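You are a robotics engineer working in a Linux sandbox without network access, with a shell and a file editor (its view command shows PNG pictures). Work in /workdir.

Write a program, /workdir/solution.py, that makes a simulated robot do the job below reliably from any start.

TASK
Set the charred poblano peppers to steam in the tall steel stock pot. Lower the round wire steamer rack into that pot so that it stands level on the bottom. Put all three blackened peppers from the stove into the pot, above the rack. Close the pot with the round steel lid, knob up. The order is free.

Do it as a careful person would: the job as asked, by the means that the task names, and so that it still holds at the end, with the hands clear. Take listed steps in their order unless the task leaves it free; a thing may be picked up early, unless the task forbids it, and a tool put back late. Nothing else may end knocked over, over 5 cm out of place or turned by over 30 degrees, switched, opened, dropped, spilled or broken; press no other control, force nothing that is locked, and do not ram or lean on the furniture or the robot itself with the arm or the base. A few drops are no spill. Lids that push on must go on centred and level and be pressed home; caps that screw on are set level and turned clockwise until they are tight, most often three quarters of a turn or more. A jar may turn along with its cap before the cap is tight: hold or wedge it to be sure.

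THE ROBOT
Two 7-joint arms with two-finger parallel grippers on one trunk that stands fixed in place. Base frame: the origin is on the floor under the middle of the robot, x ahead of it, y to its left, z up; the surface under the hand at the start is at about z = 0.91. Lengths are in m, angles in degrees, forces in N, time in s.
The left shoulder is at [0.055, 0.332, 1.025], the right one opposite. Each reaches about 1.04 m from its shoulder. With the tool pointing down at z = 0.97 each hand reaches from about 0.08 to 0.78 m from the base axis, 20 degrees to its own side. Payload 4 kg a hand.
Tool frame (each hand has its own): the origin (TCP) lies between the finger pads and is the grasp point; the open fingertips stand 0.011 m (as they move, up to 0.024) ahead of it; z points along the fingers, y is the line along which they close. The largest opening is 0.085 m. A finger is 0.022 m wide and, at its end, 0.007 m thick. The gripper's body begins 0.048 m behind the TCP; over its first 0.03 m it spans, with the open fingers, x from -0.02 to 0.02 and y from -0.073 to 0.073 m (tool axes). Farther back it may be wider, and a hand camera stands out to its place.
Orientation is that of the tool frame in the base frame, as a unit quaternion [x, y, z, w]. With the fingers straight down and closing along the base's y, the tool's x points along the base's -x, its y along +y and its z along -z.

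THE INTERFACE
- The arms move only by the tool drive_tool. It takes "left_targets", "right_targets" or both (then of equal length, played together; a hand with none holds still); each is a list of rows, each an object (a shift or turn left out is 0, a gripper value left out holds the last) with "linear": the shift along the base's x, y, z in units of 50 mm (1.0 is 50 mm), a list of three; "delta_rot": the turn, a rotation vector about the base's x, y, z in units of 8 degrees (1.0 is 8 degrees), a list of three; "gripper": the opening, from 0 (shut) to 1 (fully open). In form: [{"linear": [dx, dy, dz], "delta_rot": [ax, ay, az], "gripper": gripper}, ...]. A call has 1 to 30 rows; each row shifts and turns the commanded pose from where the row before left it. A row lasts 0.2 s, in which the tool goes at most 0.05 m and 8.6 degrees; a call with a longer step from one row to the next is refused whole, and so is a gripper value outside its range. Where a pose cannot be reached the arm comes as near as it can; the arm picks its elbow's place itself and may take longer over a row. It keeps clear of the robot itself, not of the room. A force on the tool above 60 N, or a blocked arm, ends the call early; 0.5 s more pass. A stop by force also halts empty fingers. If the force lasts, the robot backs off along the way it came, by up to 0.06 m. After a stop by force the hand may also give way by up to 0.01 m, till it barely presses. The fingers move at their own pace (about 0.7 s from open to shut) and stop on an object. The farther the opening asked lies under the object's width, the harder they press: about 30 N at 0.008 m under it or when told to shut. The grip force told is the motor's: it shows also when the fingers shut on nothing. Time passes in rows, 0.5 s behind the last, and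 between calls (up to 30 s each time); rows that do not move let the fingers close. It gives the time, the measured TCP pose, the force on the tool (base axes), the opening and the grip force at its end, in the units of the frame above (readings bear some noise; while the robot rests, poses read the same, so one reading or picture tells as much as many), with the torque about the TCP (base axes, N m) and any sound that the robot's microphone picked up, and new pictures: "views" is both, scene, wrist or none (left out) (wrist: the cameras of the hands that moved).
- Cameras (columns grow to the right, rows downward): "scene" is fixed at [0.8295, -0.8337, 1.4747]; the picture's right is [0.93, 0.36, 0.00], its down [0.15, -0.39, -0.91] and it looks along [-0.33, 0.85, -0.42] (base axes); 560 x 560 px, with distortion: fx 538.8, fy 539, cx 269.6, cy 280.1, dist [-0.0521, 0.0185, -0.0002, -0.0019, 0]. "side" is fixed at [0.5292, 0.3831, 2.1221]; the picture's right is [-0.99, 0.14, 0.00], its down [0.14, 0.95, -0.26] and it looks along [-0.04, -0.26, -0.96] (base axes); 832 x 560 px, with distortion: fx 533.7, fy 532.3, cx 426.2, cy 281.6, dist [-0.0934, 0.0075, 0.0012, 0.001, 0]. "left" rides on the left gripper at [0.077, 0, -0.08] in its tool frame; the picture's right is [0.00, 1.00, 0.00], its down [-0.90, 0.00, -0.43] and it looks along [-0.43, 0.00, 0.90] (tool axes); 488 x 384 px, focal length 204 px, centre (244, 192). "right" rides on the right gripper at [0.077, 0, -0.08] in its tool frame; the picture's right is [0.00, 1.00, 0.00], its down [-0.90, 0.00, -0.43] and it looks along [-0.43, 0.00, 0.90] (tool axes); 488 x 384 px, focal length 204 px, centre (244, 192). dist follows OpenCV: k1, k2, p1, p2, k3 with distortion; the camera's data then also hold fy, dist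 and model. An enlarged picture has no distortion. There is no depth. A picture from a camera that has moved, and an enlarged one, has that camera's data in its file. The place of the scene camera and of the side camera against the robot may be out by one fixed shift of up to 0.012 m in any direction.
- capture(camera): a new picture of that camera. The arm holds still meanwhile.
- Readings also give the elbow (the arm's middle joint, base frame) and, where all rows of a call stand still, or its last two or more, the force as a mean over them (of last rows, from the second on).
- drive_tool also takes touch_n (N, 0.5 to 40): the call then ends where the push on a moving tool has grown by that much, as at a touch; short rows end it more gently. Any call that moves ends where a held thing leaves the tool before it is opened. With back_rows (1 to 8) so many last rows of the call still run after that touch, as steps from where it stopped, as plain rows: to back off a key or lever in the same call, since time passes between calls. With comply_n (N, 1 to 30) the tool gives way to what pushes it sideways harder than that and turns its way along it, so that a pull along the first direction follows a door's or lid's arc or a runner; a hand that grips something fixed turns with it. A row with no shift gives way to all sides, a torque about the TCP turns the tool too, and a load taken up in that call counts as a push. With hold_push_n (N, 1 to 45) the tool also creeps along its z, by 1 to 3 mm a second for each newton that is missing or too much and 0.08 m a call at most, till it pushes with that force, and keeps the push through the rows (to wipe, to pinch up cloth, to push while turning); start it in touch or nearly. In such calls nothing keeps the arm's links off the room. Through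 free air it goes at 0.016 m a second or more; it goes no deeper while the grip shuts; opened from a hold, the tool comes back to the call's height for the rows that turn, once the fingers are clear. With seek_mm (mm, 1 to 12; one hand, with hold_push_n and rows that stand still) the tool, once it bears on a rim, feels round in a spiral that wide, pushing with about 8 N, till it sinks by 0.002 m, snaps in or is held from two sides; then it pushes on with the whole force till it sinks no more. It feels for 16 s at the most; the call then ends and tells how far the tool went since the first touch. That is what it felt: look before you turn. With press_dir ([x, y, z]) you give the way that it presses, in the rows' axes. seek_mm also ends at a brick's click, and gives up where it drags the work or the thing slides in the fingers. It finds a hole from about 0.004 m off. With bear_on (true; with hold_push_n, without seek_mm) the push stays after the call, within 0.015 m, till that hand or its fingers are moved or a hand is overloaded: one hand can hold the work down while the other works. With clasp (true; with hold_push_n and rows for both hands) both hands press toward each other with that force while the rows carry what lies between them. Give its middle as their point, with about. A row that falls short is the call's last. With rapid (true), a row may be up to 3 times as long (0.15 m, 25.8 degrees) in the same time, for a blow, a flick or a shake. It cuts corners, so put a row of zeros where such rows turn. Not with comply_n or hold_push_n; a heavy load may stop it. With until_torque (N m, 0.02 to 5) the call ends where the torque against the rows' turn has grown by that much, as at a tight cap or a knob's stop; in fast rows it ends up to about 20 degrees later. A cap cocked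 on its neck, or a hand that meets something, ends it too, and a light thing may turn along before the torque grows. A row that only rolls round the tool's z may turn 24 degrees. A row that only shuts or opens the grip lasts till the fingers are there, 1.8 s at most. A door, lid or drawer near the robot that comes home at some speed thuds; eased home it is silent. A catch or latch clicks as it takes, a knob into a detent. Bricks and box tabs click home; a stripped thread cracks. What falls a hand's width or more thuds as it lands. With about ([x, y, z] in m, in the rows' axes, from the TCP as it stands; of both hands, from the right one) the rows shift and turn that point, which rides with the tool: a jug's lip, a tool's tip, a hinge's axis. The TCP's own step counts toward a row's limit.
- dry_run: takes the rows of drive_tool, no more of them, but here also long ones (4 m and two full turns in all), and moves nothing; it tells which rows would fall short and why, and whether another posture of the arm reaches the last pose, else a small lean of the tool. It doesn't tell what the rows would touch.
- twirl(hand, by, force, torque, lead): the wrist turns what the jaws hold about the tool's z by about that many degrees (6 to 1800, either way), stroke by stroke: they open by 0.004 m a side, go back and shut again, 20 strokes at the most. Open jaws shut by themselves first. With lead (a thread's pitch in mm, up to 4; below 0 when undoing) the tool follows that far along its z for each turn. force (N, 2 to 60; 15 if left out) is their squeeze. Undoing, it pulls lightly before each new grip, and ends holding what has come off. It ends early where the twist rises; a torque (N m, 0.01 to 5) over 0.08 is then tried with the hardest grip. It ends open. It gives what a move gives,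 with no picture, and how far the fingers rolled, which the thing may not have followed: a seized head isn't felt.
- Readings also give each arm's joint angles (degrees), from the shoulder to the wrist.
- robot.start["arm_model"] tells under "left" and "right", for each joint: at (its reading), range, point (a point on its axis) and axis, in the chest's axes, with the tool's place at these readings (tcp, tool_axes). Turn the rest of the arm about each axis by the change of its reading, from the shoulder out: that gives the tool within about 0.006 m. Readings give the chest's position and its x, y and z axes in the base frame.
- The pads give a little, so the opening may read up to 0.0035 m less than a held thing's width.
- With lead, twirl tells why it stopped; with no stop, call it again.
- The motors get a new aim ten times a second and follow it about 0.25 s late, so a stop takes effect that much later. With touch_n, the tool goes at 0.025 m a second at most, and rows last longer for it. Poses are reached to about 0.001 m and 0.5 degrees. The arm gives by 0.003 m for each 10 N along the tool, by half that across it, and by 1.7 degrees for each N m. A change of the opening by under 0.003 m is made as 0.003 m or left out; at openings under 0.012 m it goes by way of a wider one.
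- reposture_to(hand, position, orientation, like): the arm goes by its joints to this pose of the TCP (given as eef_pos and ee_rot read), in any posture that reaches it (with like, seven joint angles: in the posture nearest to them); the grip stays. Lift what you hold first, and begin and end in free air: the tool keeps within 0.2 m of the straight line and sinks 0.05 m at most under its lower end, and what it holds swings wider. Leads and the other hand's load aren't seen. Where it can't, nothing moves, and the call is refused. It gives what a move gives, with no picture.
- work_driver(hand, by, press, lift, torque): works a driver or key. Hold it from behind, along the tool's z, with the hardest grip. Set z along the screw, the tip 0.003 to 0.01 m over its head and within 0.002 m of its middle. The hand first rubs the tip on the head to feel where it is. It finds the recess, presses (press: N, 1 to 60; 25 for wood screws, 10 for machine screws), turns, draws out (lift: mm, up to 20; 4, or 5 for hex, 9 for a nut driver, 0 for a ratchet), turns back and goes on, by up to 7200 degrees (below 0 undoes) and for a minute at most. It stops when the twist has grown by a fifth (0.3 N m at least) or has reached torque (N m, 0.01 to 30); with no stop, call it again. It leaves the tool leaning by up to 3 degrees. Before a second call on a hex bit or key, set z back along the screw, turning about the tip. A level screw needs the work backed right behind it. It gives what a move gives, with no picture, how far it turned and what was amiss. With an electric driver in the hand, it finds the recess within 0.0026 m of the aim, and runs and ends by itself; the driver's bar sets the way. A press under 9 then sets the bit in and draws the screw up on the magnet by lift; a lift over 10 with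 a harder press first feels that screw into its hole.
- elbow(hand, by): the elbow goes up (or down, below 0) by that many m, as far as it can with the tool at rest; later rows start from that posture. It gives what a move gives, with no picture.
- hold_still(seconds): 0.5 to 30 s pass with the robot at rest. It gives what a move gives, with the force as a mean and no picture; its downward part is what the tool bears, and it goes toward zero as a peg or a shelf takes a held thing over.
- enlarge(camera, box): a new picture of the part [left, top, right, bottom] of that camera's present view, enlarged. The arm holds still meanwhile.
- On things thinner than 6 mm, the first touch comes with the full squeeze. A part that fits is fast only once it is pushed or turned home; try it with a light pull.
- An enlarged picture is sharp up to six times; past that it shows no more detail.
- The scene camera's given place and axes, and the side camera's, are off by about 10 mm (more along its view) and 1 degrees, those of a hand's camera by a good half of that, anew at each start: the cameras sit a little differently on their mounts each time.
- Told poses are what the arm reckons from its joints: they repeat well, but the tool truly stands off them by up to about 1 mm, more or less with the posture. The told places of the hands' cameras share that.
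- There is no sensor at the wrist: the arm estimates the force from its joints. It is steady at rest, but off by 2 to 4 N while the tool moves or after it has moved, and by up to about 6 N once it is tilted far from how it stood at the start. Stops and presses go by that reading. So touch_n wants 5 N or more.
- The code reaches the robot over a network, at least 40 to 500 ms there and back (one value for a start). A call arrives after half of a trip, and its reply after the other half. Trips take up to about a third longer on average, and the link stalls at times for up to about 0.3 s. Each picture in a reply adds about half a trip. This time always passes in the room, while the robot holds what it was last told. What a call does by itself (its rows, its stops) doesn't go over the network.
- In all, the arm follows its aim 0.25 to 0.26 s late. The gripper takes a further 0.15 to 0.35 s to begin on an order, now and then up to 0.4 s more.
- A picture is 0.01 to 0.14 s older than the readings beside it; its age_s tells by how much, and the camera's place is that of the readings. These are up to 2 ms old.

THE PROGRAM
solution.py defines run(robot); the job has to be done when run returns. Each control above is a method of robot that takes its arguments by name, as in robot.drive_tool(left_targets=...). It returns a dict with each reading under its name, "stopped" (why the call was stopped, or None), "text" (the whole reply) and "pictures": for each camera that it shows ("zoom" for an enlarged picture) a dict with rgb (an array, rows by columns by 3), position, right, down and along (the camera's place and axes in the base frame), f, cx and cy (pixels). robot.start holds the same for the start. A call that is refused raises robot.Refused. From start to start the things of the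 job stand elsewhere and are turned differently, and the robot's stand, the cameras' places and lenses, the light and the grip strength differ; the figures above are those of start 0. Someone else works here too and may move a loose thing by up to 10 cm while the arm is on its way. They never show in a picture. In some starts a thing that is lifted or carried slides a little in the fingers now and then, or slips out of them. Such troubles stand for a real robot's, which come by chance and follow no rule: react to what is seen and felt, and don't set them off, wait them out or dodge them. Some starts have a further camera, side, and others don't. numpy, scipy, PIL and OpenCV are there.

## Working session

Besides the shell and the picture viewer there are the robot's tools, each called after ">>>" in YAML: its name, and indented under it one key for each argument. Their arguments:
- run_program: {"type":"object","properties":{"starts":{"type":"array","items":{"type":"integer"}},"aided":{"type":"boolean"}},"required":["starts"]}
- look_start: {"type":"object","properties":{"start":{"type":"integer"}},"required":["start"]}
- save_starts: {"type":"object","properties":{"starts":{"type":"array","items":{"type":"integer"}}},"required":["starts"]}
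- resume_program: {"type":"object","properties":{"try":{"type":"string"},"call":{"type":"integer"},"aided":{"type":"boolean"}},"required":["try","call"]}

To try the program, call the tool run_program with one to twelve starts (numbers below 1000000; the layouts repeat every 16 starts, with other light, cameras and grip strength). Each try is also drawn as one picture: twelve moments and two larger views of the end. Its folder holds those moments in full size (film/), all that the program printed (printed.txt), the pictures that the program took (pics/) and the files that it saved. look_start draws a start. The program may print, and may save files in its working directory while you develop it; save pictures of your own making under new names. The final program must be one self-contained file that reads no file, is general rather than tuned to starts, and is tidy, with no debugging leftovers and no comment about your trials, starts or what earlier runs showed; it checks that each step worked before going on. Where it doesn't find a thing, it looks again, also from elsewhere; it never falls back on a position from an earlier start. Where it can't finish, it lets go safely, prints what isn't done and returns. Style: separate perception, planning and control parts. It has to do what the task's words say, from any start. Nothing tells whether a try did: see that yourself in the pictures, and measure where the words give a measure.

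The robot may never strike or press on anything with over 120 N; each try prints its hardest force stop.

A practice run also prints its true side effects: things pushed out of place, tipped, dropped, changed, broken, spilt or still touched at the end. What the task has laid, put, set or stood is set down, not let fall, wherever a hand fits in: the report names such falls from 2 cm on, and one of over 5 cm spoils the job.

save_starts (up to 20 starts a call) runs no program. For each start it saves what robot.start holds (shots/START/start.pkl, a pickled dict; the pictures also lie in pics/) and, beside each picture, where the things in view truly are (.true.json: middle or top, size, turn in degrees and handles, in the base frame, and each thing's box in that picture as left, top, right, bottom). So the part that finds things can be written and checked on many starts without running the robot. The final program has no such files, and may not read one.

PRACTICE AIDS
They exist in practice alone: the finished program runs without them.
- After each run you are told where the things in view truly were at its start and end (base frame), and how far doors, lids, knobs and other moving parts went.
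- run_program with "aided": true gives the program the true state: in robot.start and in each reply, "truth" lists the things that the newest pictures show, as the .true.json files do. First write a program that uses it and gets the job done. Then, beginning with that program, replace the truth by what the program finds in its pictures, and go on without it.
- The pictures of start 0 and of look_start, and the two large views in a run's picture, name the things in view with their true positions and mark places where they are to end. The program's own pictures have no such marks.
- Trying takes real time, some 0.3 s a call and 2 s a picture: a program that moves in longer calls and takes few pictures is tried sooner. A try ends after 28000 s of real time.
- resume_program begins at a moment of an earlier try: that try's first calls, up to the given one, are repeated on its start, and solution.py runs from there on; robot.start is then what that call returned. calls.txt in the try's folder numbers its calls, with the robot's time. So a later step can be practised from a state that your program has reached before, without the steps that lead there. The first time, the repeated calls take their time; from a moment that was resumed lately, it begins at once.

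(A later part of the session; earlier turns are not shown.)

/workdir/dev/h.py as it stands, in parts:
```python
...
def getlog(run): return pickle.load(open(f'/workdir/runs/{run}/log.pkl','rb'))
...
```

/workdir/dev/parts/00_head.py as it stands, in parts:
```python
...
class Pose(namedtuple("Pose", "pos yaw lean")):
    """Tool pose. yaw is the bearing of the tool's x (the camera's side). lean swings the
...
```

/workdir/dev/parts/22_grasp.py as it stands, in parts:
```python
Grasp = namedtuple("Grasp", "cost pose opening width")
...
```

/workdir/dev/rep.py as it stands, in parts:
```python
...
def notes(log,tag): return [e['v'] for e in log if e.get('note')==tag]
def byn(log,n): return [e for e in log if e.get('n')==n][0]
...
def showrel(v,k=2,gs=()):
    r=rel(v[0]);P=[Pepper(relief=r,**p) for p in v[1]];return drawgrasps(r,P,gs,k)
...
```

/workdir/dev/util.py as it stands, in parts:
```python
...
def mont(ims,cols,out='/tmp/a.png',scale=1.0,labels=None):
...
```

>>> run_program:
  starts: [17,18,19,20,21,22]
  aided: true

```text
start 17: the program ran to its end; ended at 686 s after 433 calls; force stops 0; side effects: charred poblano pepper was let fall 4 cm into its place; picture: runs/009_start17/film.png
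truly, at the start (base frame, m): steamer rack middle [0.809, 0.208, 0.931], turned 88.0 degrees; tamale pot top [0.498, 0.065, 0.917], turned 76.0 degrees; charred poblano pepper middle [0.601, -0.297, 0.968], turned 70.0 degrees; tamale pot middle [0.498, 0.065, 1.008], turned 76.0 degrees; charred poblano pepper middle [0.663, -0.265, 0.964], turned 73.0 degrees; charred poblano pepper middle [0.635, -0.384, 0.972], turned -144.0 degrees; tamale pot lid middle [0.451, 0.419, 0.942], turned -95.0 degrees; left rear burner knob middle [0.364, -0.305, 0.832], turned to 128.0 degrees (shut 0.0, open 170.0); burner cap middle [0.6, -0.325, 0.93], turned -90.0 degrees; left front burner knob middle [0.364, -0.195, 0.832], turned to 128.0 degrees (shut 0.0, open 170.0); oven dial middle [0.364, -0.5, 0.832], turned to 0.0 degrees (shut 0.0, open 270.0); burner grate middle [0.715, -0.325, 0.93], turned -90.0 degrees; tongs middle [0.457, 0.722, 0.927], turned 0.0 degrees
truly, at the end (base frame, m): steamer rack middle [0.498, 0.063, 0.936], turned 151.0 degrees; tamale pot top [0.498, 0.065, 0.917], turned 76.0 degrees; charred poblano pepper middle [0.463, 0.101, 0.972], turned -27.0 degrees; tamale pot middle [0.498, 0.065, 1.008], turned 76.0 degrees; charred poblano pepper middle [0.496, 0.021, 0.974], turned 48.0 degrees; charred poblano pepper middle [0.652, -0.409, 0.965], turned -100.0 degrees; tamale pot lid middle [0.451, 0.419, 0.942], turned -95.0 degrees; burner cap middle [0.6, -0.325, 0.93], turned -90.0 degrees; left rear burner knob middle [0.364, -0.305, 0.832], turned to 128.0 degrees (shut 0.0, open 170.0); burner grate middle [0.715, -0.325, 0.93], turned -90.0 degrees; burner cap middle [0.6, -0.675, 0.93], turned -90.0 degrees; tongs middle [0.457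, 0.722, 0.927], turned 0.0 degrees; left front burner knob middle [0.364, -0.195, 0.832], turned to 128.0 degrees (shut 0.0, open 170.0)
truly, parts that move: left rear burner knob turns from 0 (shut) to 170 (open) degrees: 128 at the start, 128 to 128 on the way, 128 at the end; left front burner knob turns from 0 (shut) to 170 (open) degrees: 128 at the start, 128 to 128 on the way, 128 at the end; oven dial turns from 0 (shut) to 270 (open) degrees: 0 at the start, 0 to 0 on the way, 0 at the end; top drawer slides from 0 (shut) to 475 (open) mm: 0 at the start, 0 to 0 on the way, 0 at the end; dial turns from 0 (shut) to 355 (open) degrees: 0 at the start, 0 to 0 on the way, 0 at the end
Looking again, as the right arm stopped: stopped in row 8 (right hand): the held thing left the tool; the commanded pose is now the measured one.
Looking again, as the right arm stopped: stopped in row 5 (right hand): the held thing left the tool; the commanded pose is now the measured one.
Looking again, as the right arm stopped: stopped in row 5 (right hand): the held thing left the tool; the commanded pose is now the measured one.
Looking again, as the right arm stopped: stopped in row 4 (right hand): the held thing left the tool; the commanded pose is now the measured one.
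Looking again, as the right arm stopped: stopped in row 4 (right hand): the held thing left the tool; the commanded pose is now the measured one.
Not done, as too many attempts have failed: pepper 3, the lid.

start 18: the program ran to its end; ended at 520 s after 294 calls; force stops 0; side effects: none; picture: runs/009_start18/film.png
truly, at the start (base frame, m): steamer rack middle [0.73, 0.22, 0.931], turned -90.0 degrees; tamale pot top [0.5, 0.02, 0.917], turned 0.0 degrees; charred poblano pepper middle [0.551, -0.297, 0.968], turned 70.0 degrees; tamale pot middle [0.5, 0.02, 1.008], turned 0.0 degrees; charred poblano pepper middle [0.613, -0.265, 0.964], turned 73.0 degrees; charred poblano pepper middle [0.585, -0.384, 0.972], turned -144.0 degrees; tamale pot lid middle [0.44, 0.323, 0.942], turned -154.0 degrees; burner cap middle [0.55, -0.325, 0.93], turned -90.0 degrees; left rear burner knob middle [0.314, -0.305, 0.832], turned to 128.0 degrees (shut 0.0, open 170.0); left front burner knob middle [0.314, -0.195, 0.832], turned to 128.0 degrees (shut 0.0, open 170.0); oven dial middle [0.314, -0.5, 0.832], turned to 0.0 degrees (shut 0.0, open 270.0); burner grate middle [0.665, -0.325, 0.93], turned -90.0 degrees; burner cap middle [0.55, -0.675, 0.93], turned -90.0 degrees; tongs middle [0.407, 0.722, 0.927], turned 0.0 degrees; top drawer middle [0.528, 0.115, 0.78], slid to 0.0 (shut 0.0, open 0.475); spoon rest middle [0.703, -0.508, 0.924], turned -1.0 degrees
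truly, at the end (base frame, m): steamer rack middle [0.505, 0.013, 0.936], turned -22.0 degrees; tamale pot top [0.5, 0.02, 0.917], turned 0.0 degrees; charred poblano pepper middle [0.489, -0.021, 0.973], turned 57.0 degrees; tamale pot middle [0.5, 0.02, 1.008], turned 0.0 degrees; charred poblano pepper middle [0.462, 0.053, 0.974], turned 94.0 degrees; charred poblano pepper middle [0.531, 0.02, 0.997], turned 170.0 degrees; tamale pot lid middle [0.499, 0.021, 1.126], turned 173.0 degrees; burner cap middle [0.55, -0.325, 0.93], turned -90.0 degrees; burner grate middle [0.665, -0.325, 0.93], turned -90.0 degrees; burner cap middle [0.55, -0.675, 0.93], turned -90.0 degrees; left rear burner knob middle [0.314, -0.305, 0.832], turned to 128.0 degrees (shut 0.0, open 170.0); tongs middle [0.407, 0.722, 0.927], turned 0.0 degrees; spoon rest middle [0.703, -0.508, 0.924], turned -1.0 degrees; left front burner knob middle [0.314, -0.195, 0.832], turned to 128.0 degrees (shut 0.0, open 170.0); burner grate middle [0.665, -0.675, 0.93], turned -90.0 degrees; raw poblano pepper middle [0.705, 0.639, 0.942], turned -170.0 degrees
truly, parts that move: left rear burner knob turns from 0 (shut) to 170 (open) degrees: 128 at the start, 128 to 128 on the way, 128 at the end; left front burner knob turns from 0 (shut) to 170 (open) degrees: 128 at the start, 128 to 128 on the way, 128 at the end; oven dial turns from 0 (shut) to 270 (open) degrees: 0 at the start, 0 to 0 on the way, 0 at the end; top drawer slides from 0 (shut) to 475 (open) mm: 0 at the start, 0 to 0 on the way, 0 at the end; dial turns from 0 (shut) to 355 (open) degrees: 0 at the start, 0 to 0 on the way, 0 at the end; second drawer slides from 0 (shut) to 475 (open) mm: 0 at the start, 0 to 0 on the way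, 0 at the end
Looking again, as the thing to take has moved.
The peppers lie on the rack in the pot, and the lid is on.

start 19: the program ran to its end; ended at 425 s after 274 calls; force stops 0; side effects: none; picture: runs/009_start19/film.png
truly, at the start (base frame, m): steamer rack middle [0.78, 0.17, 0.931], turned -90.0 degrees; tamale pot top [0.55, -0.03, 0.917], turned 0.0 degrees; charred poblano pepper middle [0.601, -0.347, 0.968], turned 70.0 degrees; tamale pot middle [0.55, -0.03, 1.008], turned 0.0 degrees; charred poblano pepper middle [0.663, -0.315, 0.964], turned 73.0 degrees; charred poblano pepper middle [0.635, -0.434, 0.972], turned -144.0 degrees; tamale pot lid middle [0.507, 0.282, 0.942], turned 161.0 degrees; left rear burner knob middle [0.364, -0.355, 0.832], turned to 128.0 degrees (shut 0.0, open 170.0); burner cap middle [0.6, -0.375, 0.93], turned -90.0 degrees; left front burner knob middle [0.364, -0.245, 0.832], turned to 128.0 degrees (shut 0.0, open 170.0); oven dial middle [0.364, -0.55, 0.832], turned to 0.0 degrees (shut 0.0, open 270.0); burner grate middle [0.715, -0.375, 0.93], turned -90.0 degrees; tongs middle [0.457, 0.672, 0.927], turned 0.0 degrees
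truly, at the end (base frame, m): steamer rack middle [0.548, -0.029, 0.936], turned -35.0 degrees; tamale pot top [0.55, -0.03, 0.917], turned 0.0 degrees; charred poblano pepper middle [0.499, -0.034, 0.973], turned 21.0 degrees; tamale pot middle [0.55, -0.03, 1.008], turned 0.0 degrees; charred poblano pepper middle [0.572, -0.058, 0.974], turned 88.0 degrees; charred poblano pepper middle [0.577, 0.0, 0.996], turned -155.0 degrees; tamale pot lid middle [0.55, -0.031, 1.126], turned 132.0 degrees; burner cap middle [0.6, -0.375, 0.93], turned -90.0 degrees; left rear burner knob middle [0.364, -0.355, 0.832], turned to 128.0 degrees (shut 0.0, open 170.0); tongs middle [0.457, 0.672, 0.927], turned 0.0 degrees; burner grate middle [0.715, -0.375, 0.93], turned -90.0 degrees; left front burner knob middle [0.364, -0.245, 0.832], turned to 128.0 degrees (shut 0.0, open 170.0)
truly, parts that move: left rear burner knob turns from 0 (shut) to 170 (open) degrees: 128 at the start, 128 to 128 on the way, 128 at the end; left front burner knob turns from 0 (shut) to 170 (open) degrees: 128 at the start, 128 to 128 on the way, 128 at the end; oven dial turns from 0 (shut) to 270 (open) degrees: 0 at the start, 0 to 0 on the way, 0 at the end; dial turns from 0 (shut) to 355 (open) degrees: 0 at the start, 0 to 0 on the way, 0 at the end; top drawer slides from 0 (shut) to 475 (open) mm: 0 at the start, 0 to 0 on the way, 0 at the end; second drawer slides from 0 (shut) to 475 (open) mm: 0 at the start, 0 to 0 on the way, 0 at the end
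The peppers lie on the rack in the pot, and the lid is on.

start 20: the program ran to its end; ended at 568 s after 438 calls; force stops 0; side effects: none; picture: runs/009_start20/film.png
truly, at the start (base frame, m): steamer rack middle [0.716, 0.31, 0.931], turned -108.0 degrees; tamale pot top [0.55, 0.02, 0.917], turned 0.0 degrees; charred poblano pepper middle [0.601, -0.297, 0.968], turned 70.0 degrees; tamale pot middle [0.55, 0.02, 1.008], turned 0.0 degrees; charred poblano pepper middle [0.663, -0.265, 0.964], turned 73.0 degrees; charred poblano pepper middle [0.635, -0.384, 0.972], turned -144.0 degrees; tamale pot lid middle [0.436, 0.372, 0.942], turned -85.0 degrees; left rear burner knob middle [0.364, -0.305, 0.832], turned to 128.0 degrees (shut 0.0, open 170.0); burner cap middle [0.6, -0.325, 0.93], turned -90.0 degrees; left front burner knob middle [0.364, -0.195, 0.832], turned to 128.0 degrees (shut 0.0, open 170.0); oven dial middle [0.364, -0.5, 0.832], turned to 0.0 degrees (shut 0.0, open 270.0); burner grate middle [0.715, -0.325, 0.93], turned -90.0 degrees; tongs middle [0.457, 0.722, 0.927], turned 0.0 degrees
truly, at the end (base frame, m): steamer rack middle [0.553, 0.027, 0.936], turned 140.0 degrees; tamale pot top [0.55, 0.02, 0.917], turned 0.0 degrees; charred poblano pepper middle [0.564, -0.024, 0.973], turned 84.0 degrees; tamale pot middle [0.55, 0.02, 1.008], turned 0.0 degrees; charred poblano pepper middle [0.517, 0.027, 0.974], turned 26.0 degrees; charred poblano pepper middle [0.642, -0.379, 0.967], turned 131.0 degrees; tamale pot lid middle [0.436, 0.372, 0.942], turned -85.0 degrees; burner cap middle [0.6, -0.325, 0.93], turned -90.0 degrees; left rear burner knob middle [0.364, -0.305, 0.832],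 turned to 128.0 degrees (shut 0.0, open 170.0); burner grate middle [0.714, -0.325, 0.93], turned -90.0 degrees; burner cap middle [0.6, -0.675, 0.93], turned -90.0 degrees; tongs middle [0.457, 0.722, 0.927], turned 0.0 degrees; left front burner knob middle [0.364, -0.195, 0.832], turned to 128.0 degrees (shut 0.0, open 170.0)
truly, parts that move: left rear burner knob turns from 0 (shut) to 170 (open) degrees: 128 at the start, 128 to 128 on the way, 128 at the end; left front burner knob turns from 0 (shut) to 170 (open) degrees: 128 at the start, 128 to 128 on the way, 128 at the end; oven dial turns from 0 (shut) to 270 (open) degrees: 0 at the start, 0 to 0 on the way, 0 at the end; top drawer slides from 0 (shut) to 475 (open) mm: 0 at the start, 0 to 0 on the way, 0 at the end; dial turns from 0 (shut) to 355 (open) degrees: 0 at the start, 0 to 0 on the way, 0 at the end
Looking again, as the right arm stopped: stopped in row 8 (right hand): the held thing left the tool; the commanded pose is now the measured one.
Looking again, as the right arm stopped: stopped in row 5 (right hand): the held thing left the tool; the commanded pose is now the measured one.
Looking again, as the right arm stopped: stopped in row 4 (right hand): the held thing left the tool; the commanded pose is now the measured one.
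Looking again, as the right arm stopped: stopped in row 5 (right hand): the held thing left the tool; the commanded pose is now the measured one.
Looking again, as the right arm stopped: stopped in row 7 (right hand): the held thing left the tool; the commanded pose is now the measured one.
Not done, as too many attempts have failed: pepper 3, the lid.

start 21: the program ran to its end; ended at 680 s after 392 calls; force stops 0; side effects: none; picture: runs/009_start21/film.png
truly, at the start (base frame, m): steamer rack middle [0.83, 0.27, 0.931], turned -90.0 degrees; tamale pot top [0.514, 0.054, 0.917], turned -14.0 degrees; charred poblano pepper middle [0.651, -0.247, 0.968], turned 70.0 degrees; tamale pot middle [0.514, 0.054, 1.008], turned -14.0 degrees; charred poblano pepper middle [0.713, -0.215, 0.964], turned 73.0 degrees; charred poblano pepper middle [0.685, -0.334, 0.972], turned -144.0 degrees; tamale pot lid middle [0.547, 0.422, 0.942], turned 176.0 degrees; left rear burner knob middle [0.414, -0.255, 0.832], turned to 128.0 degrees (shut 0.0, open 170.0); oven dial middle [0.414, -0.45, 0.832], turned to 0.0 degrees (shut 0.0, open 270.0); burner cap middle [0.65, -0.275, 0.93], turned -90.0 degrees; left front burner knob middle [0.414, -0.145, 0.832], turned to 128.0 degrees (shut 0.0, open 170.0); right rear burner knob middle [0.414, -0.645, 0.832], turned to 128.0 degrees (shut 0.0, open 170.0); burner grate middle [0.765, -0.275, 0.93], turned -90.0 degrees; burner cap middle [0.65, -0.625, 0.93], turned -90.0 degrees
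truly, at the end (base frame, m): steamer rack middle [0.516, 0.054, 0.936], turned 71.0 degrees; tamale pot top [0.514, 0.054, 0.917], turned -14.0 degrees; charred poblano pepper middle [0.48, 0.032, 0.973], turned 38.0 degrees; tamale pot middle [0.514, 0.054, 1.008], turned -14.0 degrees; charred poblano pepper middle [0.562, 0.05, 0.974], turned 118.0 degrees; charred poblano pepper middle [0.504, 0.095, 0.988], turned -148.0 degrees; tamale pot lid middle [0.515, 0.053, 1.126], turned 135.0 degrees; oven dial middle [0.414, -0.45, 0.832], turned to 0.0 degrees (shut 0.0, open 270.0); burner cap middle [0.65, -0.275, 0.93], turned -90.0 degrees; left rear burner knob middle [0.414, -0.255, 0.832], turned to 128.0 degrees (shut 0.0, open 170.0); burner cap middle [0.65, -0.625, 0.93], turned -90.0 degrees; right rear burner knob middle [0.414, -0.645, 0.832], turned to 128.0 degrees (shut 0.0, open 170.0)
truly, parts that move: left rear burner knob turns from 0 (shut) to 170 (open) degrees: 128 at the start, 128 to 128 on the way, 128 at the end; oven dial turns from 0 (shut) to 270 (open) degrees: 0 at the start, 0 to 0 on the way, 0 at the end; left front burner knob turns from 0 (shut) to 170 (open) degrees: 128 at the start, 128 to 128 on the way, 128 at the end; right rear burner knob turns from 0 (shut) to 170 (open) degrees: 128 at the start, 128 to 128 on the way, 128 at the end; top drawer slides from 0 (shut) to 475 (open) mm: 0 at the start, 0 to 0 on the way, 0 at the end; dial turns from 0 (shut) to 355 (open) degrees: 0 at the start, 0 to 0 on the way, 0 at the end
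Looking again, as [0.52 0.08 0.95] is out of reach.
Looking again, as the right arm stopped: stopped in row 2 (right hand): the held thing left the tool; the commanded pose is now the measured one.
Looking again, as the right arm stopped: stopped in row 2 (right hand): the held thing left the tool; the commanded pose is now the measured one.
The peppers lie on the rack in the pot, and the lid is on.

start 22: the program ran to its end; ended at 595 s after 320 calls; force stops 0; side effects: none; picture: runs/009_start22/film.png
truly, at the start (base frame, m): steamer rack middle [0.747, 0.311, 0.931], turned 169.0 degrees; tamale pot top [0.586, -0.034, 0.917], turned -153.0 degrees; charred poblano pepper middle [0.601, -0.347, 0.968], turned 70.0 degrees; tamale pot middle [0.586, -0.034, 1.008], turned -153.0 degrees; charred poblano pepper middle [0.663, -0.315, 0.964], turned 73.0 degrees; charred poblano pepper middle [0.635, -0.434, 0.972], turned -144.0 degrees; tamale pot lid middle [0.439, 0.296, 0.942], turned 5.0 degrees; left rear burner knob middle [0.364, -0.355, 0.832], turned to 128.0 degrees (shut 0.0, open 170.0); burner cap middle [0.6, -0.375, 0.93], turned -90.0 degrees; left front burner knob middle [0.364, -0.245, 0.832], turned to 128.0 degrees (shut 0.0, open 170.0); oven dial middle [0.364, -0.55, 0.832], turned to 0.0 degrees (shut 0.0, open 270.0); burner grate middle [0.715, -0.375, 0.93], turned -90.0 degrees; tongs middle [0.457, 0.672, 0.927], turned 0.0 degrees
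truly, at the end (base frame, m): steamer rack middle [0.584, -0.034, 0.936], turned 146.0 degrees; tamale pot top [0.586, -0.034, 0.917], turned -153.0 degrees; charred poblano pepper middle [0.546, -0.047, 0.973], turned -13.0 degrees; tamale pot middle [0.586, -0.034, 1.008], turned -153.0 degrees; charred poblano pepper middle [0.599, 0.0, 0.974], turned -72.0 degrees; charred poblano pepper middle [0.62, -0.058, 0.995], turned -179.0 degrees; tamale pot lid middle [0.587, -0.034, 1.126], turned -24.0 degrees; burner cap middle [0.6, -0.375, 0.93], turned -90.0 degrees; left rear burner knob middle [0.364, -0.355, 0.832], turned to 128.0 degrees (shut 0.0, open 170.0); tongs middle [0.457, 0.672, 0.927], turned 0.0 degrees; oven dial middle [0.364, -0.55, 0.832], turned to 0.0 degrees (shut 0.0, open 270.0); burner grate middle [0.715, -0.375, 0.93], turned -90.0 degrees; left front burner knob middle [0.364, -0.245, 0.832], turned to 128.0 degrees (shut 0.0, open 170.0)
truly, parts that move: left rear burner knob turns from 0 (shut) to 170 (open) degrees: 128 at the start, 128 to 128 on the way, 128 at the end; left front burner knob turns from 0 (shut) to 170 (open) degrees: 128 at the start, 128 to 128 on the way, 128 at the end; oven dial turns from 0 (shut) to 270 (open) degrees: 0 at the start, 0 to 0 on the way, 0 at the end; dial turns from 0 (shut) to 355 (open) degrees: 0 at the start, 0 to 0 on the way, 0 at the end; top drawer slides from 0 (shut) to 475 (open) mm: 0 at the start, 0 to 0 on the way, 0 at the end; kitchen scale tare button slides from 0 (shut) to 2 (open) mm: -0 at the start, -0 to -0 on the way, -0 at the end; second drawer slides from 0 (shut) to 475 (open) mm: 0 at the start, 0 to 0 on the way, 0 at the end
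Looking again, as the right arm stopped: stopped in row 1 (right hand): the held thing left the tool; the commanded pose is now the measured one.
The peppers lie on the rack in the pot, and the lid is on.
```

```bash
cd /workdir/dev; python rep.py 009_start17:180 009_start20:180 | cut -c1-210
```

```text
== 009_start17
   182 inspect pot S([0.4976 0.0673 1.102 ] tilt 0.0 yaw 0 sc 0.78)
   196 contents bulk 151
   210 close  pep([ 0.64  -0.377] top 0.989 ax -141 a 109)
   210 pinch cost 3.7047 pose P([ 0.6083 -0.3996  0.9686] 29 [0. 0.]) opening 0.0830 width 0.0710
   214 dark 0.8312
   219 width 0.0688 16.0000 0.0710
   220 STOP ['go', 'lift'] stopped in row 8 (right hand): the held thing left the tool; the comma [ 0.6085 -0.4002  1.0892] [-3.7 -1.5  0.5]
   220   truth C [ 0.647 -0.409  0.971] yaw -125.0 tilt 50
   220 TROUBLE the right arm stopped: stopped in row 8 (right hand): the held thing left the tool; the commanded pose is now the measured one
   229 inspect pot S([0.4977 0.0673 1.1019] tilt 0.0 yaw 0 sc 0.77)
   243 contents bulk 147
   257 close  pep([ 0.625 -0.43 ] top 1.020 ax 77 a 34)
   257 pinch cost 1.4676 pose P([ 0.6219 -0.4395  1.0133] -83 [0. 0.]) opening 0.0660 width 0.0460
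   261 dark 0.9984
   266   truth C [ 0.647 -0.408  0.969] yaw -120.0 tilt 53
   266 width 0.0444 18.5000 0.0460
   267 STOP ['go', 'lift'] stopped in row 5 (right hand): the held thing left the tool; the comma [ 0.6215 -0.4395  1.0773] [-1.9  0.7 -0.4]
   267   truth C [ 0.649 -0.41   0.968] yaw -113.0 tilt 51
   267 TROUBLE the right arm stopped: stopped in row 5 (right hand): the held thing left the tool; the commanded pose is now the measured one
   276 inspect pot S([0.4979 0.0673 1.1023] tilt 0.0 yaw 0 sc 0.78)
   290 contents bulk 148
   304 close  pep([ 0.631 -0.434] top 1.014 ax 83 a 38)
   304 pinch cost 1.3816 pose P([ 0.6294 -0.4463  1.0084] -97 [0. 0.]) opening 0.0650 width 0.0450
   308 dark 0.9913
   312 width 0.0460 17.6000 0.0450
   313 STOP ['go', 'lift'] stopped in row 5 (right hand): the held thing left the tool; the comma [ 0.6296 -0.4462  1.0592] [-2.5 -2.5 -0.9]
   313   truth C [ 0.653 -0.41   0.965] yaw -104.0 tilt 46
   313 TROUBLE the right arm stopped: stopped in row 5 (right hand): the held thing left the tool; the commanded pose is now the measured one
   322 inspect pot S([0.4979 0.067  1.1022] tilt 0.0 yaw 0 sc 0.78)
   336 contents bulk 151
   350 close  pep([ 0.639 -0.432] top 1.004 ax 87 a 49)
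   350 pinch cost 1.7561 pose P([ 0.6389 -0.4355  0.9979] 77 [0. 0.]) opening 0.0710 width 0.0510
   354 dark 0.9355
   356   truth C [ 0.652 -0.41   0.965] yaw -106.0 tilt 44
   359 width 0.0488 17.9000 0.0510
   360 STOP ['go', 'lift'] stopped in row 4 (right hand): the held thing left the tool; the comma [ 0.6373 -0.4353  1.0319] [ 0.3 -1.8 -1.8]
   360   truth C [ 0.652 -0.409  0.965] yaw -101.0 tilt 48
   360 TROUBLE the right arm stopped: stopped in row 4 (right hand): the held thing left the tool; the commanded pose is now the measured one
   369 inspect pot S([0.4977 0.067  1.1019] tilt 0.0 yaw 0 sc 0.78)
   383 contents bulk 146
   397 close  pep([ 0.64  -0.429] top 1.002 ax 88 a 52)
   397 pinch cost 1.1727 pose P([ 0.6379 -0.4413  0.9957] -97 [0. 0.]) opening 0.0670 width 0.0470
   401 dark 0.9884
   403   truth C [ 0.652 -0.409  0.964] yaw -103.0 tilt 46
   405 width 0.0488 17.5000 0.0470
   406 STOP ['go', 'lift'] stopped in row 4 (right hand): the held thing left the tool; the comma [ 0.6379 -0.4413  1.0287] [-1.1 -0.4  0.5]
   406   truth C [ 0.652 -0.409  0.965] yaw -100.0 tilt 48
   406 TROUBLE the right arm stopped: stopped in row 4 (right hand): the held thing left the tool; the commanded pose is now the measured one
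   415 inspect pot S([0.4978 0.0667 1.1019] tilt 0.0 yaw 0 sc 0.78)
   429 contents bulk 144
== 009_start20
   183 inspect pot S([0.5505 0.02   1.1021] tilt 0.0 yaw 0 sc 0.79)
   197 contents bulk 161
   211 close  pep([ 0.638 -0.38 ] top 0.989 ax -142 a 106)
   211 pinch cost 3.9420 pose P([ 0.6077 -0.4047  0.9729] 33 [0. 0.]) opening 0.0840 width 0.0700
   215 dark 0.8438
   220 width 0.0677 16.3000 0.0700
   221 STOP ['go', 'lift'] stopped in row 8 (right hand): the held thing left the tool; the comma [ 0.608  -0.4052  1.0979] [ 0.1  0.7 -0.6]
   221   truth C [ 0.635 -0.385  0.971] yaw 155.0 tilt 39
   221 TROUBLE the right arm stopped: stopped in row 8 (right hand): the held thing left the tool; the commanded pose is now the measured one
   230 inspect pot S([0.5508 0.0197 1.1018] tilt 0.0 yaw 0 sc 0.79)
   244 contents bulk 142
   258 close  pep([ 0.61  -0.382] top 1.005 ax 144 a 59)
   258 pinch cost 1.6559 pose P([ 0.6033 -0.3752  0.9949] -46 [0. 0.]) opening 0.0780 width 0.0580
   262 dark 0.9694
   266   truth C [ 0.635 -0.385  0.97 ] yaw 151.0 tilt 41
   267   truth C [ 0.636 -0.385  0.969] yaw 147.0 tilt 43
   268 width 0.0524 16.1000 0.0580
   269 STOP ['go', 'lift'] stopped in row 5 (right hand): the held thing left the tool; the comma [ 0.6027 -0.3756  1.0543] [-1.3  0.6 -0.6]
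   269   truth C [ 0.638 -0.383  0.968] yaw 138.0 tilt 44
   269 TROUBLE the right arm stopped: stopped in row 5 (right hand): the held thing left the tool; the commanded pose is now the measured one
   278 inspect pot S([0.5505 0.0198 1.1023] tilt 0.0 yaw 0 sc 0.78)
   292 contents bulk 135
   306 close  pep([ 0.618 -0.378] top 1.000 ax 131 a 62)
   306 pinch cost 0.4338 pose P([ 0.6161 -0.3751  0.9927] -54 [0. 0.]) opening 0.0700 width 0.0500
   310 dark 0.9813
   313   truth C [ 0.639 -0.382  0.966] yaw 137.0 tilt 47
   314   truth C [ 0.639 -0.382  0.966] yaw 136.0 tilt 49
   316   truth C [ 0.641 -0.381  0.965] yaw 134.0 tilt 53
   316 width 0.0439 17.7000 0.0500
   317 STOP ['go', 'lift'] stopped in row 4 (right hand): the held thing left the tool; the comma [ 0.6158 -0.3747  1.0271] [ 0.1  0.1 -0.9]
   317   truth C [ 0.641 -0.38   0.966] yaw 134.0 tilt 57
   317 TROUBLE the right arm stopped: stopped in row 4 (right hand): the held thing left the tool; the commanded pose is now the measured one
   326 inspect pot S([0.5504 0.0198 1.1018] tilt 0.0 yaw 0 sc 0.79)
   340 contents bulk 150
   354 close  pep([ 0.619 -0.372] top 1.005 ax 129 a 51)
   354 pinch cost 0.6344 pose P([ 0.6146 -0.3682  0.9995] -61 [0. 0.]) opening 0.0620 width 0.0420
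   358 dark 0.9640
   363   truth C [ 0.641 -0.379  0.966] yaw 132.0 tilt 59
   363 width 0.0409 20.9000 0.0420
   364 STOP ['go', 'lift'] stopped in row 5 (right hand): the held thing left the tool; the comma [ 0.614  -0.3679  1.0599] [-0.6  0.2 -0.3]
   364   truth C [ 0.638 -0.378  0.968] yaw 128.0 tilt 64
   364 TROUBLE the right arm stopped: stopped in row 5 (right hand): the held thing left the tool; the commanded pose is now the measured one
   373 inspect pot S([0.5504 0.0198 1.1023] tilt 0.0 yaw 0 sc 0.78)
   387 contents bulk 134
   401 close  pep([ 0.616 -0.366] top 1.012 ax 125 a 44)
   401 pinch cost 0.8637 pose P([ 0.6063 -0.3547  1.0065] -55 [0. 0.]) opening 0.0570 width 0.0370
   405 dark 0.9552
   407   truth C [ 0.64  -0.378  0.968] yaw 131.0 tilt 62
   409   truth C [ 0.641 -0.378  0.967] yaw 131.0 tilt 65
   410   truth C [ 0.642 -0.377  0.967] yaw 130.0 tilt 67
   410 width 0.0353 20.4000 0.0370
   411 STOP ['go', 'lift'] stopped in row 7 (right hand): the held thing left the tool; the comma [ 0.6057 -0.3549  1.0993] [-0.1  0.3 -0.1]
   411   truth C [ 0.641 -0.379  0.967] yaw 131.0 tilt 65
   411 TROUBLE the right arm stopped: stopped in row 7 (right hand): the held thing left the tool; the commanded pose is now the measured one
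   420 inspect pot S([0.5501 0.02   1.1018] tilt 0.0 yaw 0 sc 0.78)
   434 contents bulk 121
```

```bash
cd /workdir/dev; python rep.py 009_start18:180:240 009_start19:180:240 009_start21:180 009_start22:180:290 | cut -c1-170 | grep -v inspect; cat > t12.py <<'E'
from rep import *
ims=[]
for run in ('009_start17','009_start20','009_start19'):
    log=getlog(run)
    c=notes(log,'close')[2];g=notes(log,'pinch')[2][0]
    G=Grasp(0,Pose(**g['pose']),g['opening'],g['width'])
    ims+=list(showrel(c,2,[G]))
    print([t for t in byn(log,210)['reply'].get('truth',[]) if t['name'].startswith('charred')])
mont(ims,4)
E
python t12.py
```

```text
== 009_start18
   195 contents bulk 133
   209 close  pep([ 0.589 -0.378] top 0.989 ax -142 a 110)
   209 pinch cost 4.1129 pose P([ 0.561  -0.4011  0.9683] 33 [0. 0.]) opening 0.0830 width 0.0750
   213 dark 0.7789
   219 width 0.0695 21.9000 0.0750
   220   truth C [ 0.589 -0.383  1.212] yaw -145.0 tilt 3
   222   truth C [0.5   0.018 1.203] yaw 175.0 tilt 2
   223 pot S([0.5008 0.0211 1.102 ] tilt 0.0 yaw 0 sc 0.56) S([0.5005 0.0214 1.102 ] tilt 0.0 yaw 0 sc 0.82)
   223 landing P([0.4938 0.0211 0.995 ] -6 [ 0. -8.]) 0.0676 22.9000
   225   truth C [0.522 0.017 1.057] yaw 175.0 tilt 9
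   226   truth C [0.528 0.017 1.044] yaw 175.0 tilt 9
   227   truth C [0.527 0.017 1.008] yaw 175.0 tilt 9
   228 STOP ['lower', 'lay_pepper'] stopped in row 6 (right hand): the force on the tool changed by as muc [0.4945 0.0205 1.0062] [-0.1  0.7  0.7]
   228   truth C [0.528 0.017 1.005] yaw 174.0 tilt 12
   228 gap 0.0112
   229   truth C [0.531 0.02  0.997] yaw 170.0 tilt 31
== 009_start19
   196 contents bulk 115
   210 close  pep([ 0.638 -0.43 ] top 0.987 ax -142 a 108)
   210 pinch cost 3.6536 pose P([ 0.6075 -0.4541  0.9671] 33 [0. 0.]) opening 0.0830 width 0.0710
   214 dark 0.8560
   220 width 0.0672 22.5000 0.0710
   221   truth C [ 0.636 -0.434  1.216] yaw -143.0 tilt 8
   222   truth C [ 0.548 -0.033  1.206] yaw -160.0 tilt 8
   223 pot S([ 0.5509 -0.03    1.102 ] tilt 0.0 yaw 0 sc 0.43) S([ 0.5501 -0.0304  1.102 ] tilt 0.0 yaw 0 sc 0.74)
   223 landing P([ 0.5369 -0.023   0.9926] 16 [ 0. -8.]) 0.0667 22.4000
   225   truth C [ 0.564 -0.018  1.062] yaw -160.0 tilt 8
   226   truth C [ 0.57  -0.012  1.046] yaw -160.0 tilt 8
   227   truth C [ 0.57  -0.012  1.01 ] yaw -161.0 tilt 8
   228 STOP ['lower', 'lay_pepper'] stopped in row 6 (right hand): the force on the tool changed by as muc [ 0.5383 -0.0226  1.0047] [ 2.6 -1.2  1. ]
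   228   truth C [ 0.572 -0.012  1.003] yaw -162.0 tilt 12
   228 gap 0.0121
   229   truth C [0.577 0.001 0.996] yaw -155.0 tilt 28
== 009_start21
   180 close  pep([ 0.688 -0.329] top 0.992 ax -143 a 101) pep([ 0.653 -0.244] top 0.984 ax 65 a 39) pep([ 0.711 -0.221] top 0.982 ax 69 a 44)
   180 pinch cost 1.4335 pose P([ 0.6491 -0.2493  0.979 ] 65 [0. 0.]) opening 0.0540 width 0.0420
   184 dark 0.9270
   187 width 0.0397 30.2000 0.0420
   188 STOP ['go', 'lift'] stopped in row 2 (right hand): the held thing left the tool; the comma [ 0.6484 -0.2495  0.9905] [ 1.7  2.2 -0.1]
   188 TROUBLE the right arm stopped: stopped in row 2 (right hand): the held thing left the tool; the commanded pose is now the measured one
   211 contents bulk 0
   225 close  pep([ 0.688 -0.329] top 0.989 ax -143 a 105) pep([ 0.651 -0.244] top 0.984 ax 67 a 39) pep([ 0.711 -0.22 ] top 0.982 ax 69 a 45)
   225 pinch cost 1.5281 pose P([ 0.6467 -0.2479  0.9788] 57 [0. 0.]) opening 0.0530 width 0.0430
   229 dark 0.9146
   231   truth A [ 0.648 -0.245  0.968] yaw 66.0 tilt 2
   234 width 0.0400 19.9000 0.0430
   235   truth A [ 0.65  -0.245  1.2  ] yaw 61.0 tilt 13
   236   truth A [0.513 0.057 1.19 ] yaw 28.0 tilt 9
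   237 pot S([0.5138 0.0545 1.102 ] tilt 0.0 yaw 0 sc 0.63) S([0.5135 0.054  1.102 ] tilt 0.0 yaw 0 sc 0.75)
   237 landing P([0.4788 0.0335 0.9833] 25 [0. 0.]) 0.0400 19.3000
   239   truth A [0.493 0.043 1.049] yaw 28.0 tilt 2
   240   truth A [0.481 0.035 1.023] yaw 28.0 tilt 2
   241   truth A [0.482 0.035 0.987] yaw 28.0 tilt 2
   242 STOP ['lower', 'lay_pepper'] stopped in row 10 (right hand): the force on the tool changed by as mu [0.4784 0.0342 0.9846] [1.2 1.5 2.2]
   242   truth A [0.481 0.035 0.973] yaw 28.0 tilt 2
   242 gap 0.0013
   243   truth A [0.482 0.035 0.973] yaw 27.0 tilt 0
   262 contents bulk 54
   276 close  pep([ 0.688 -0.33 ] top 0.989 ax -143 a 106) pep([ 0.712 -0.22 ] top 0.979 ax 70 a 44)
   276 pinch cost 0.3577 pose P([ 0.7117 -0.2196  0.9687] 65 [0. 0.]) opening 0.0750 width 0.0550
   280 dark 0.9006
   286 width 0.0499 21.1000 0.0550
   287   truth B [ 0.715 -0.214  1.202] yaw 70.0 tilt 31
   288   truth B [0.513 0.056 1.191] yaw 149.0 tilt 24
   289 pot S([0.5132 0.0545 1.102 ] tilt 0.0 yaw 0 sc 0.53) S([0.5137 0.0542 1.102 ] tilt 0.0 yaw 0 sc 0.76)
   289 landing P([0.5482 0.0335 0.9933] 145 [0. 0.]) 0.0496 21.1000
   291   truth B [0.534 0.041 1.052] yaw 151.0 tilt 14
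   292   truth B [0.543 0.035 1.034] yaw 151.0 tilt 14
   293   truth A [0.48  0.036 0.973] yaw 28.0 tilt 2
   293   truth B [0.544 0.034 1.002] yaw 150.0 tilt 16
   294 STOP ['lower', 'lay_pepper'] stopped in row 12 (right hand): the force on the tool changed by as mu [0.5489 0.0328 0.9904] [1.5 0.1 2.4]
   294   truth B [0.545 0.034 0.989] yaw 149.0 tilt 30
   294 gap -0.0029
   295   truth A [0.479 0.035 0.973] yaw 31.0 tilt 0
   295   truth B [0.548 0.039 0.988] yaw 147.0 tilt 24
   296   truth B [0.562 0.05  0.974] yaw 119.0 tilt 0
   314 contents bulk 151
   328 close  pep([ 0.688 -0.329] top 0.989 ax -142 a 108)
   328 pinch cost 3.4939 pose P([ 0.6577 -0.3535  0.9678] 33 [0. 0.]) opening 0.0830 width 0.0710
   332 dark 0.8700
   338 width 0.0669 23.9000 0.0710
   339   truth C [ 0.684 -0.334  1.219] yaw -144.0 tilt 12
   340   truth C [0.513 0.049 1.207] yaw -138.0 tilt 5
   341 pot S([0.5138 0.0542 1.102 ] tilt 0.0 yaw 0 sc 0.47) S([0.5133 0.0541 1.102 ] tilt 0.0 yaw 0 sc 0.76)
   341 landing P([0.4928 0.0612 0.9943] 40 [0. 0.]) 0.0669 23.7000
   343   truth C [0.518 0.074 1.063] yaw -138.0 tilt 1
   344   truth C [0.519 0.083 1.048] yaw -138.0 tilt 1
   345   truth C [0.519 0.084 1.012] yaw -138.0 tilt 1
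   346 STOP ['lower', 'lay_pepper'] stopped in row 6 (right hand): the force on the tool changed by as muc [0.4928 0.0618 1.0051] [ 0.5  0.9 -0.5]
   346   truth C [0.519 0.084 1.006] yaw -138.0 tilt 7
   346 gap 0.0108
   347   truth A [0.48  0.032 0.973] yaw 38.0 tilt 2
   347   truth C [0.508 0.095 0.99 ] yaw -143.0 tilt 41
   348   truth C [0.504 0.095 0.988] yaw -148.0 tilt 42
   366 contents bulk 470
   371 grasp cost 0.0000 pose P([0.5471 0.4227 0.973 ] 11 [4.8 0. ]) opening 0.0700 width 0.0390
   375 hover S([0.5474 0.4227 0.9218] tilt 0.5 yaw 0 sc 0.63) S([0.5471 0.4227 0.924 ] tilt 0.0 yaw 0 sc 0.64)
   377 width 0.0408 39.0000 0.0390
   378   truth lid [0.547 0.423 1.178] yaw 176.0 tilt 0
   380   truth lid [0.515 0.056 1.178] yaw 135.0 tilt 0
   381 in hand S([0.5159 0.0563 1.1582] tilt 0.6 yaw -42 sc 0.51) S([0.5151 0.0542 1.161 ] tilt 0.0 yaw -42 sc 0.64)
   382 watcher S([0.5091 0.0497 1.102 ] tilt 0.0 yaw 0 sc 0.24) S([0.5151 0.0542 1.102 ] tilt 0.0 yaw 0 sc 0.80)
   383   truth lid [0.514 0.053 1.179] yaw 135.0 tilt 0
   384   truth lid [0.514 0.054 1.143] yaw 135.0 tilt 1
   385 STOP ['lower', 'put_lid'] stopped in row 12 (left hand): the force on the tool changed by as muc [0.5155 0.053  1.1572] [ 1.9 -2.   0.3]
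   385   truth lid [0.514 0.053 1.127] yaw 135.0 tilt 0
   385 gap 0.0034
   391 lid on pot S([0.5155 0.0538 1.1058] tilt 0.5 yaw -0 sc 0.56) 0.4265 S([0.5151 0.0542 1.102 ] tilt 0.0 yaw 0 sc 0.80)
== 009_start22
   189 contents bulk 58
   203 close  pep([ 0.639 -0.43 ] top 0.989 ax -142 a 106) pep([ 0.664 -0.321] top 0.982 ax 71 a 42)
   203 pinch cost 0.4778 pose P([ 0.6613 -0.3229  0.9714] 61 [0. 0.]) opening 0.0740 width 0.0540
   207 dark 0.9523
   213 width 0.0502 17.9000 0.0540
   214   truth B [ 0.667 -0.315  1.203] yaw 66.0 tilt 21
   215   truth B [ 0.591 -0.047  1.193] yaw -62.0 tilt 7
   216   truth B [ 0.588 -0.035  1.192] yaw -68.0 tilt 8
   217 pot S([ 0.5861 -0.0353  1.102 ] tilt 0.0 yaw 0 sc 0.60) S([ 0.5865 -0.0344  1.102 ] tilt 0.0 yaw 0 sc 0.80)
   217 landing P([0.5931 0.0067 0.9802] -76 [0. 8.]) 0.0502 18.1000
   219   truth B [ 0.594 -0.016  1.051] yaw -69.0 tilt 7
   220   truth B [ 0.599 -0.002  1.022] yaw -69.0 tilt 7
   221   truth A [ 0.546 -0.047  0.973] yaw -12.0 tilt 1
   221   truth B [ 0.598 -0.002  0.987] yaw -70.0 tilt 4
   222 STOP ['lower', 'lay_pepper'] stopped in row 10 (right hand): the force on the tool changed by as mu [0.5939 0.0065 0.9826] [ 0.7 -0.9  3.1]
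   222   truth B [ 0.599 -0.001  0.974] yaw -70.0 tilt 4
   222 gap 0.0024
   223   truth B [ 0.598 -0.001  0.974] yaw -70.0 tilt 2
   242 contents bulk 138
   256 close  pep([ 0.639 -0.429] top 0.989 ax -141 a 107)
   256 pinch cost 3.9405 pose P([ 0.6106 -0.4516  0.9739] 34 [0. 0.]) opening 0.0820 width 0.0740
   260 dark 0.8832
   266 width 0.0700 19.4000 0.0740
   267   truth C [ 0.636 -0.435  1.21 ] yaw -143.0 tilt 8
   268   truth C [ 0.585 -0.038  1.199] yaw -178.0 tilt 7
   269 pot S([ 0.5868 -0.0344  1.102 ] tilt 0.0 yaw 0 sc 0.55) S([ 0.5865 -0.0345  1.102 ] tilt 0.0 yaw 0 sc 0.81)
   269 landing P([ 0.5728 -0.0484  1.0024] -1 [0. 0.]) 0.0700 19.0000
   271   truth C [ 0.602 -0.048  1.053] yaw -178.0 tilt 1
   272   truth C [ 0.603 -0.049  1.048] yaw -178.0 tilt 1
   273   truth B [ 0.599 -0.001  0.974] yaw -71.0 tilt 5
   273   truth C [ 0.608 -0.049  1.006] yaw 179.0 tilt 21
   274 STOP ['lower', 'lay_pepper'] stopped in row 11 (right hand): the held thing left the tool; the comm [ 0.5727 -0.0493  1.0009] [ 0.  -0.5  4.7]
   274   truth B [ 0.598 -0.001  0.973] yaw -71.0 tilt 2
   274   truth C [ 0.617 -0.051  0.998] yaw 179.0 tilt 19
   274 gap -0.0015
   275   truth C [ 0.62  -0.058  0.995] yaw -179.0 tilt 27
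[{'name': 'charred poblano pepper', 'centre': [0.463, 0.101, 0.972], 'size': [0.118, 0.045, 0.037], 'yaw': -27.0, 'tilt': 17, 'foot_top_z': [0.947, 0.997]}, {'name': 'charred poblano pepper', 'centre': [0.496, 0.021, 0.974], 'size': [0.12, 0.053, 0.038], 'yaw': 48.0, 'tilt': 1, 'foot_top_z': [0.954, 0.993]}, {'name': 'charred poblano pepper', 'centre': [0.635, -0.384, 0.972], 'size': [0.159, 0.09, 0.043], 'yaw': -144.0, 'tilt': 0, 'foot_top_z': [0.95, 0.993]}]
[{'name': 'charred poblano pepper', 'centre': [0.564, -0.024, 0.973], 'size': [0.118, 0.045, 0.037], 'yaw': 84.0, 'tilt': 0, 'foot_top_z': [0.955, 0.992]}, {'name': 'charred poblano pepper', 'centre': [0.517, 0.027, 0.974], 'size': [0.12, 0.053, 0.038], 'yaw': 26.0, 'tilt': 1, 'foot_top_z': [0.954, 0.993]}, {'name': 'charred poblano pepper', 'centre': [0.635, -0.384, 0.972], 'size': [0.159, 0.09, 0.043], 'yaw': -144.0, 'tilt': 0, 'foot_top_z': [0.95, 0.993]}]
[{'name': 'charred poblano pepper', 'centre': [0.5, -0.034, 0.973], 'size': [0.118, 0.045, 0.037], 'yaw': 21.0, 'tilt': 0, 'foot_top_z': [0.955, 0.992]}, {'name': 'charred poblano pepper', 'centre': [0.571, -0.058, 0.974], 'size': [0.12, 0.053, 0.038], 'yaw': 88.0, 'tilt': 1, 'foot_top_z': [0.954, 0.993]}, {'name': 'charred poblano pepper', 'centre': [0.635, -0.434, 0.972], 'size': [0.159, 0.09, 0.043], 'yaw': -144.0, 'tilt': 0, 'foot_top_z': [0.95, 0.993]}]
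```

View /tmp/a.png

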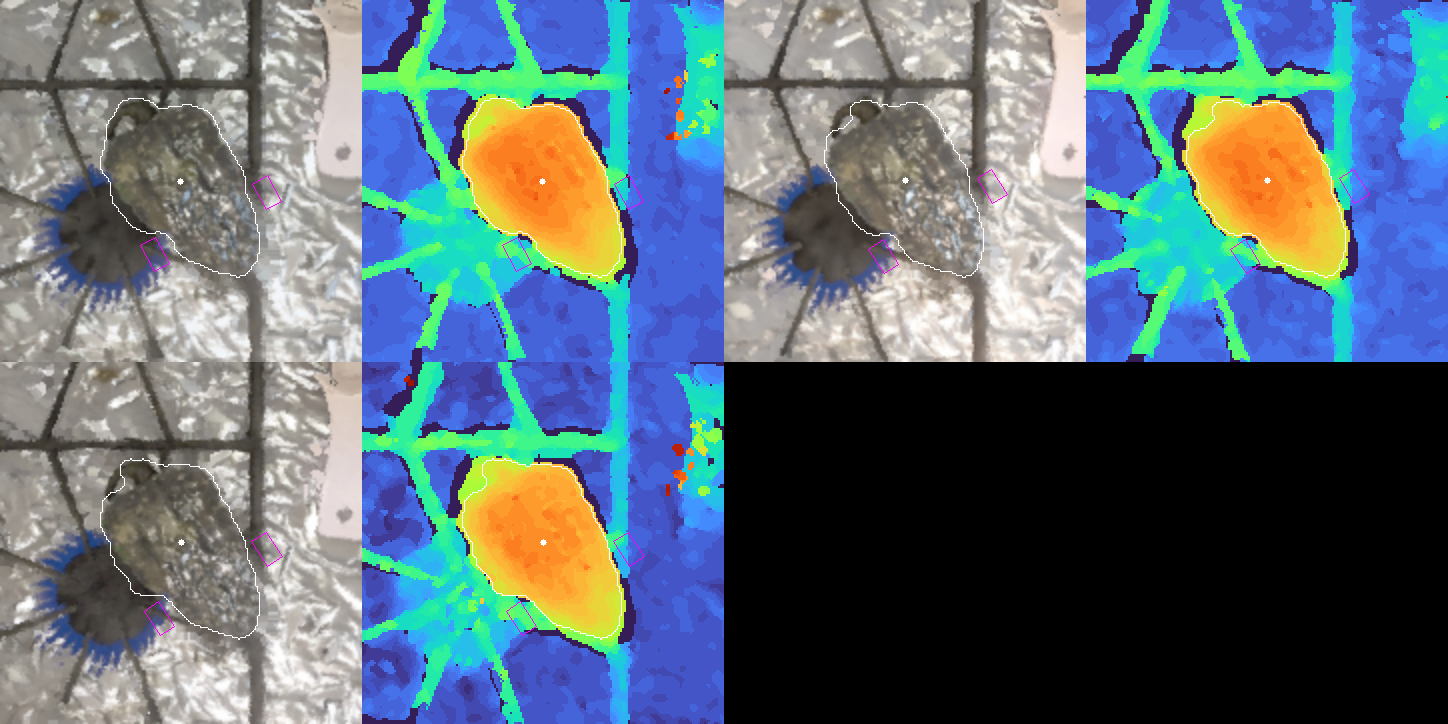

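```bash
cd /workdir/dev; cat > t12.py <<'E'
from rep import *
ims=[]
for run in ('009_start17','009_start20'):
    log=getlog(run)
    for k in (3,4,6):
        c=notes(log,'close')[k];g=notes(log,'pinch')[k][0]
        G=Grasp(0,Pose(**g['pose']),g['opening'],g['width'])
        ims+=list(showrel(c,2,[G]))
mont(ims,4)
E
python t12.py
```

```text
(no output)
```

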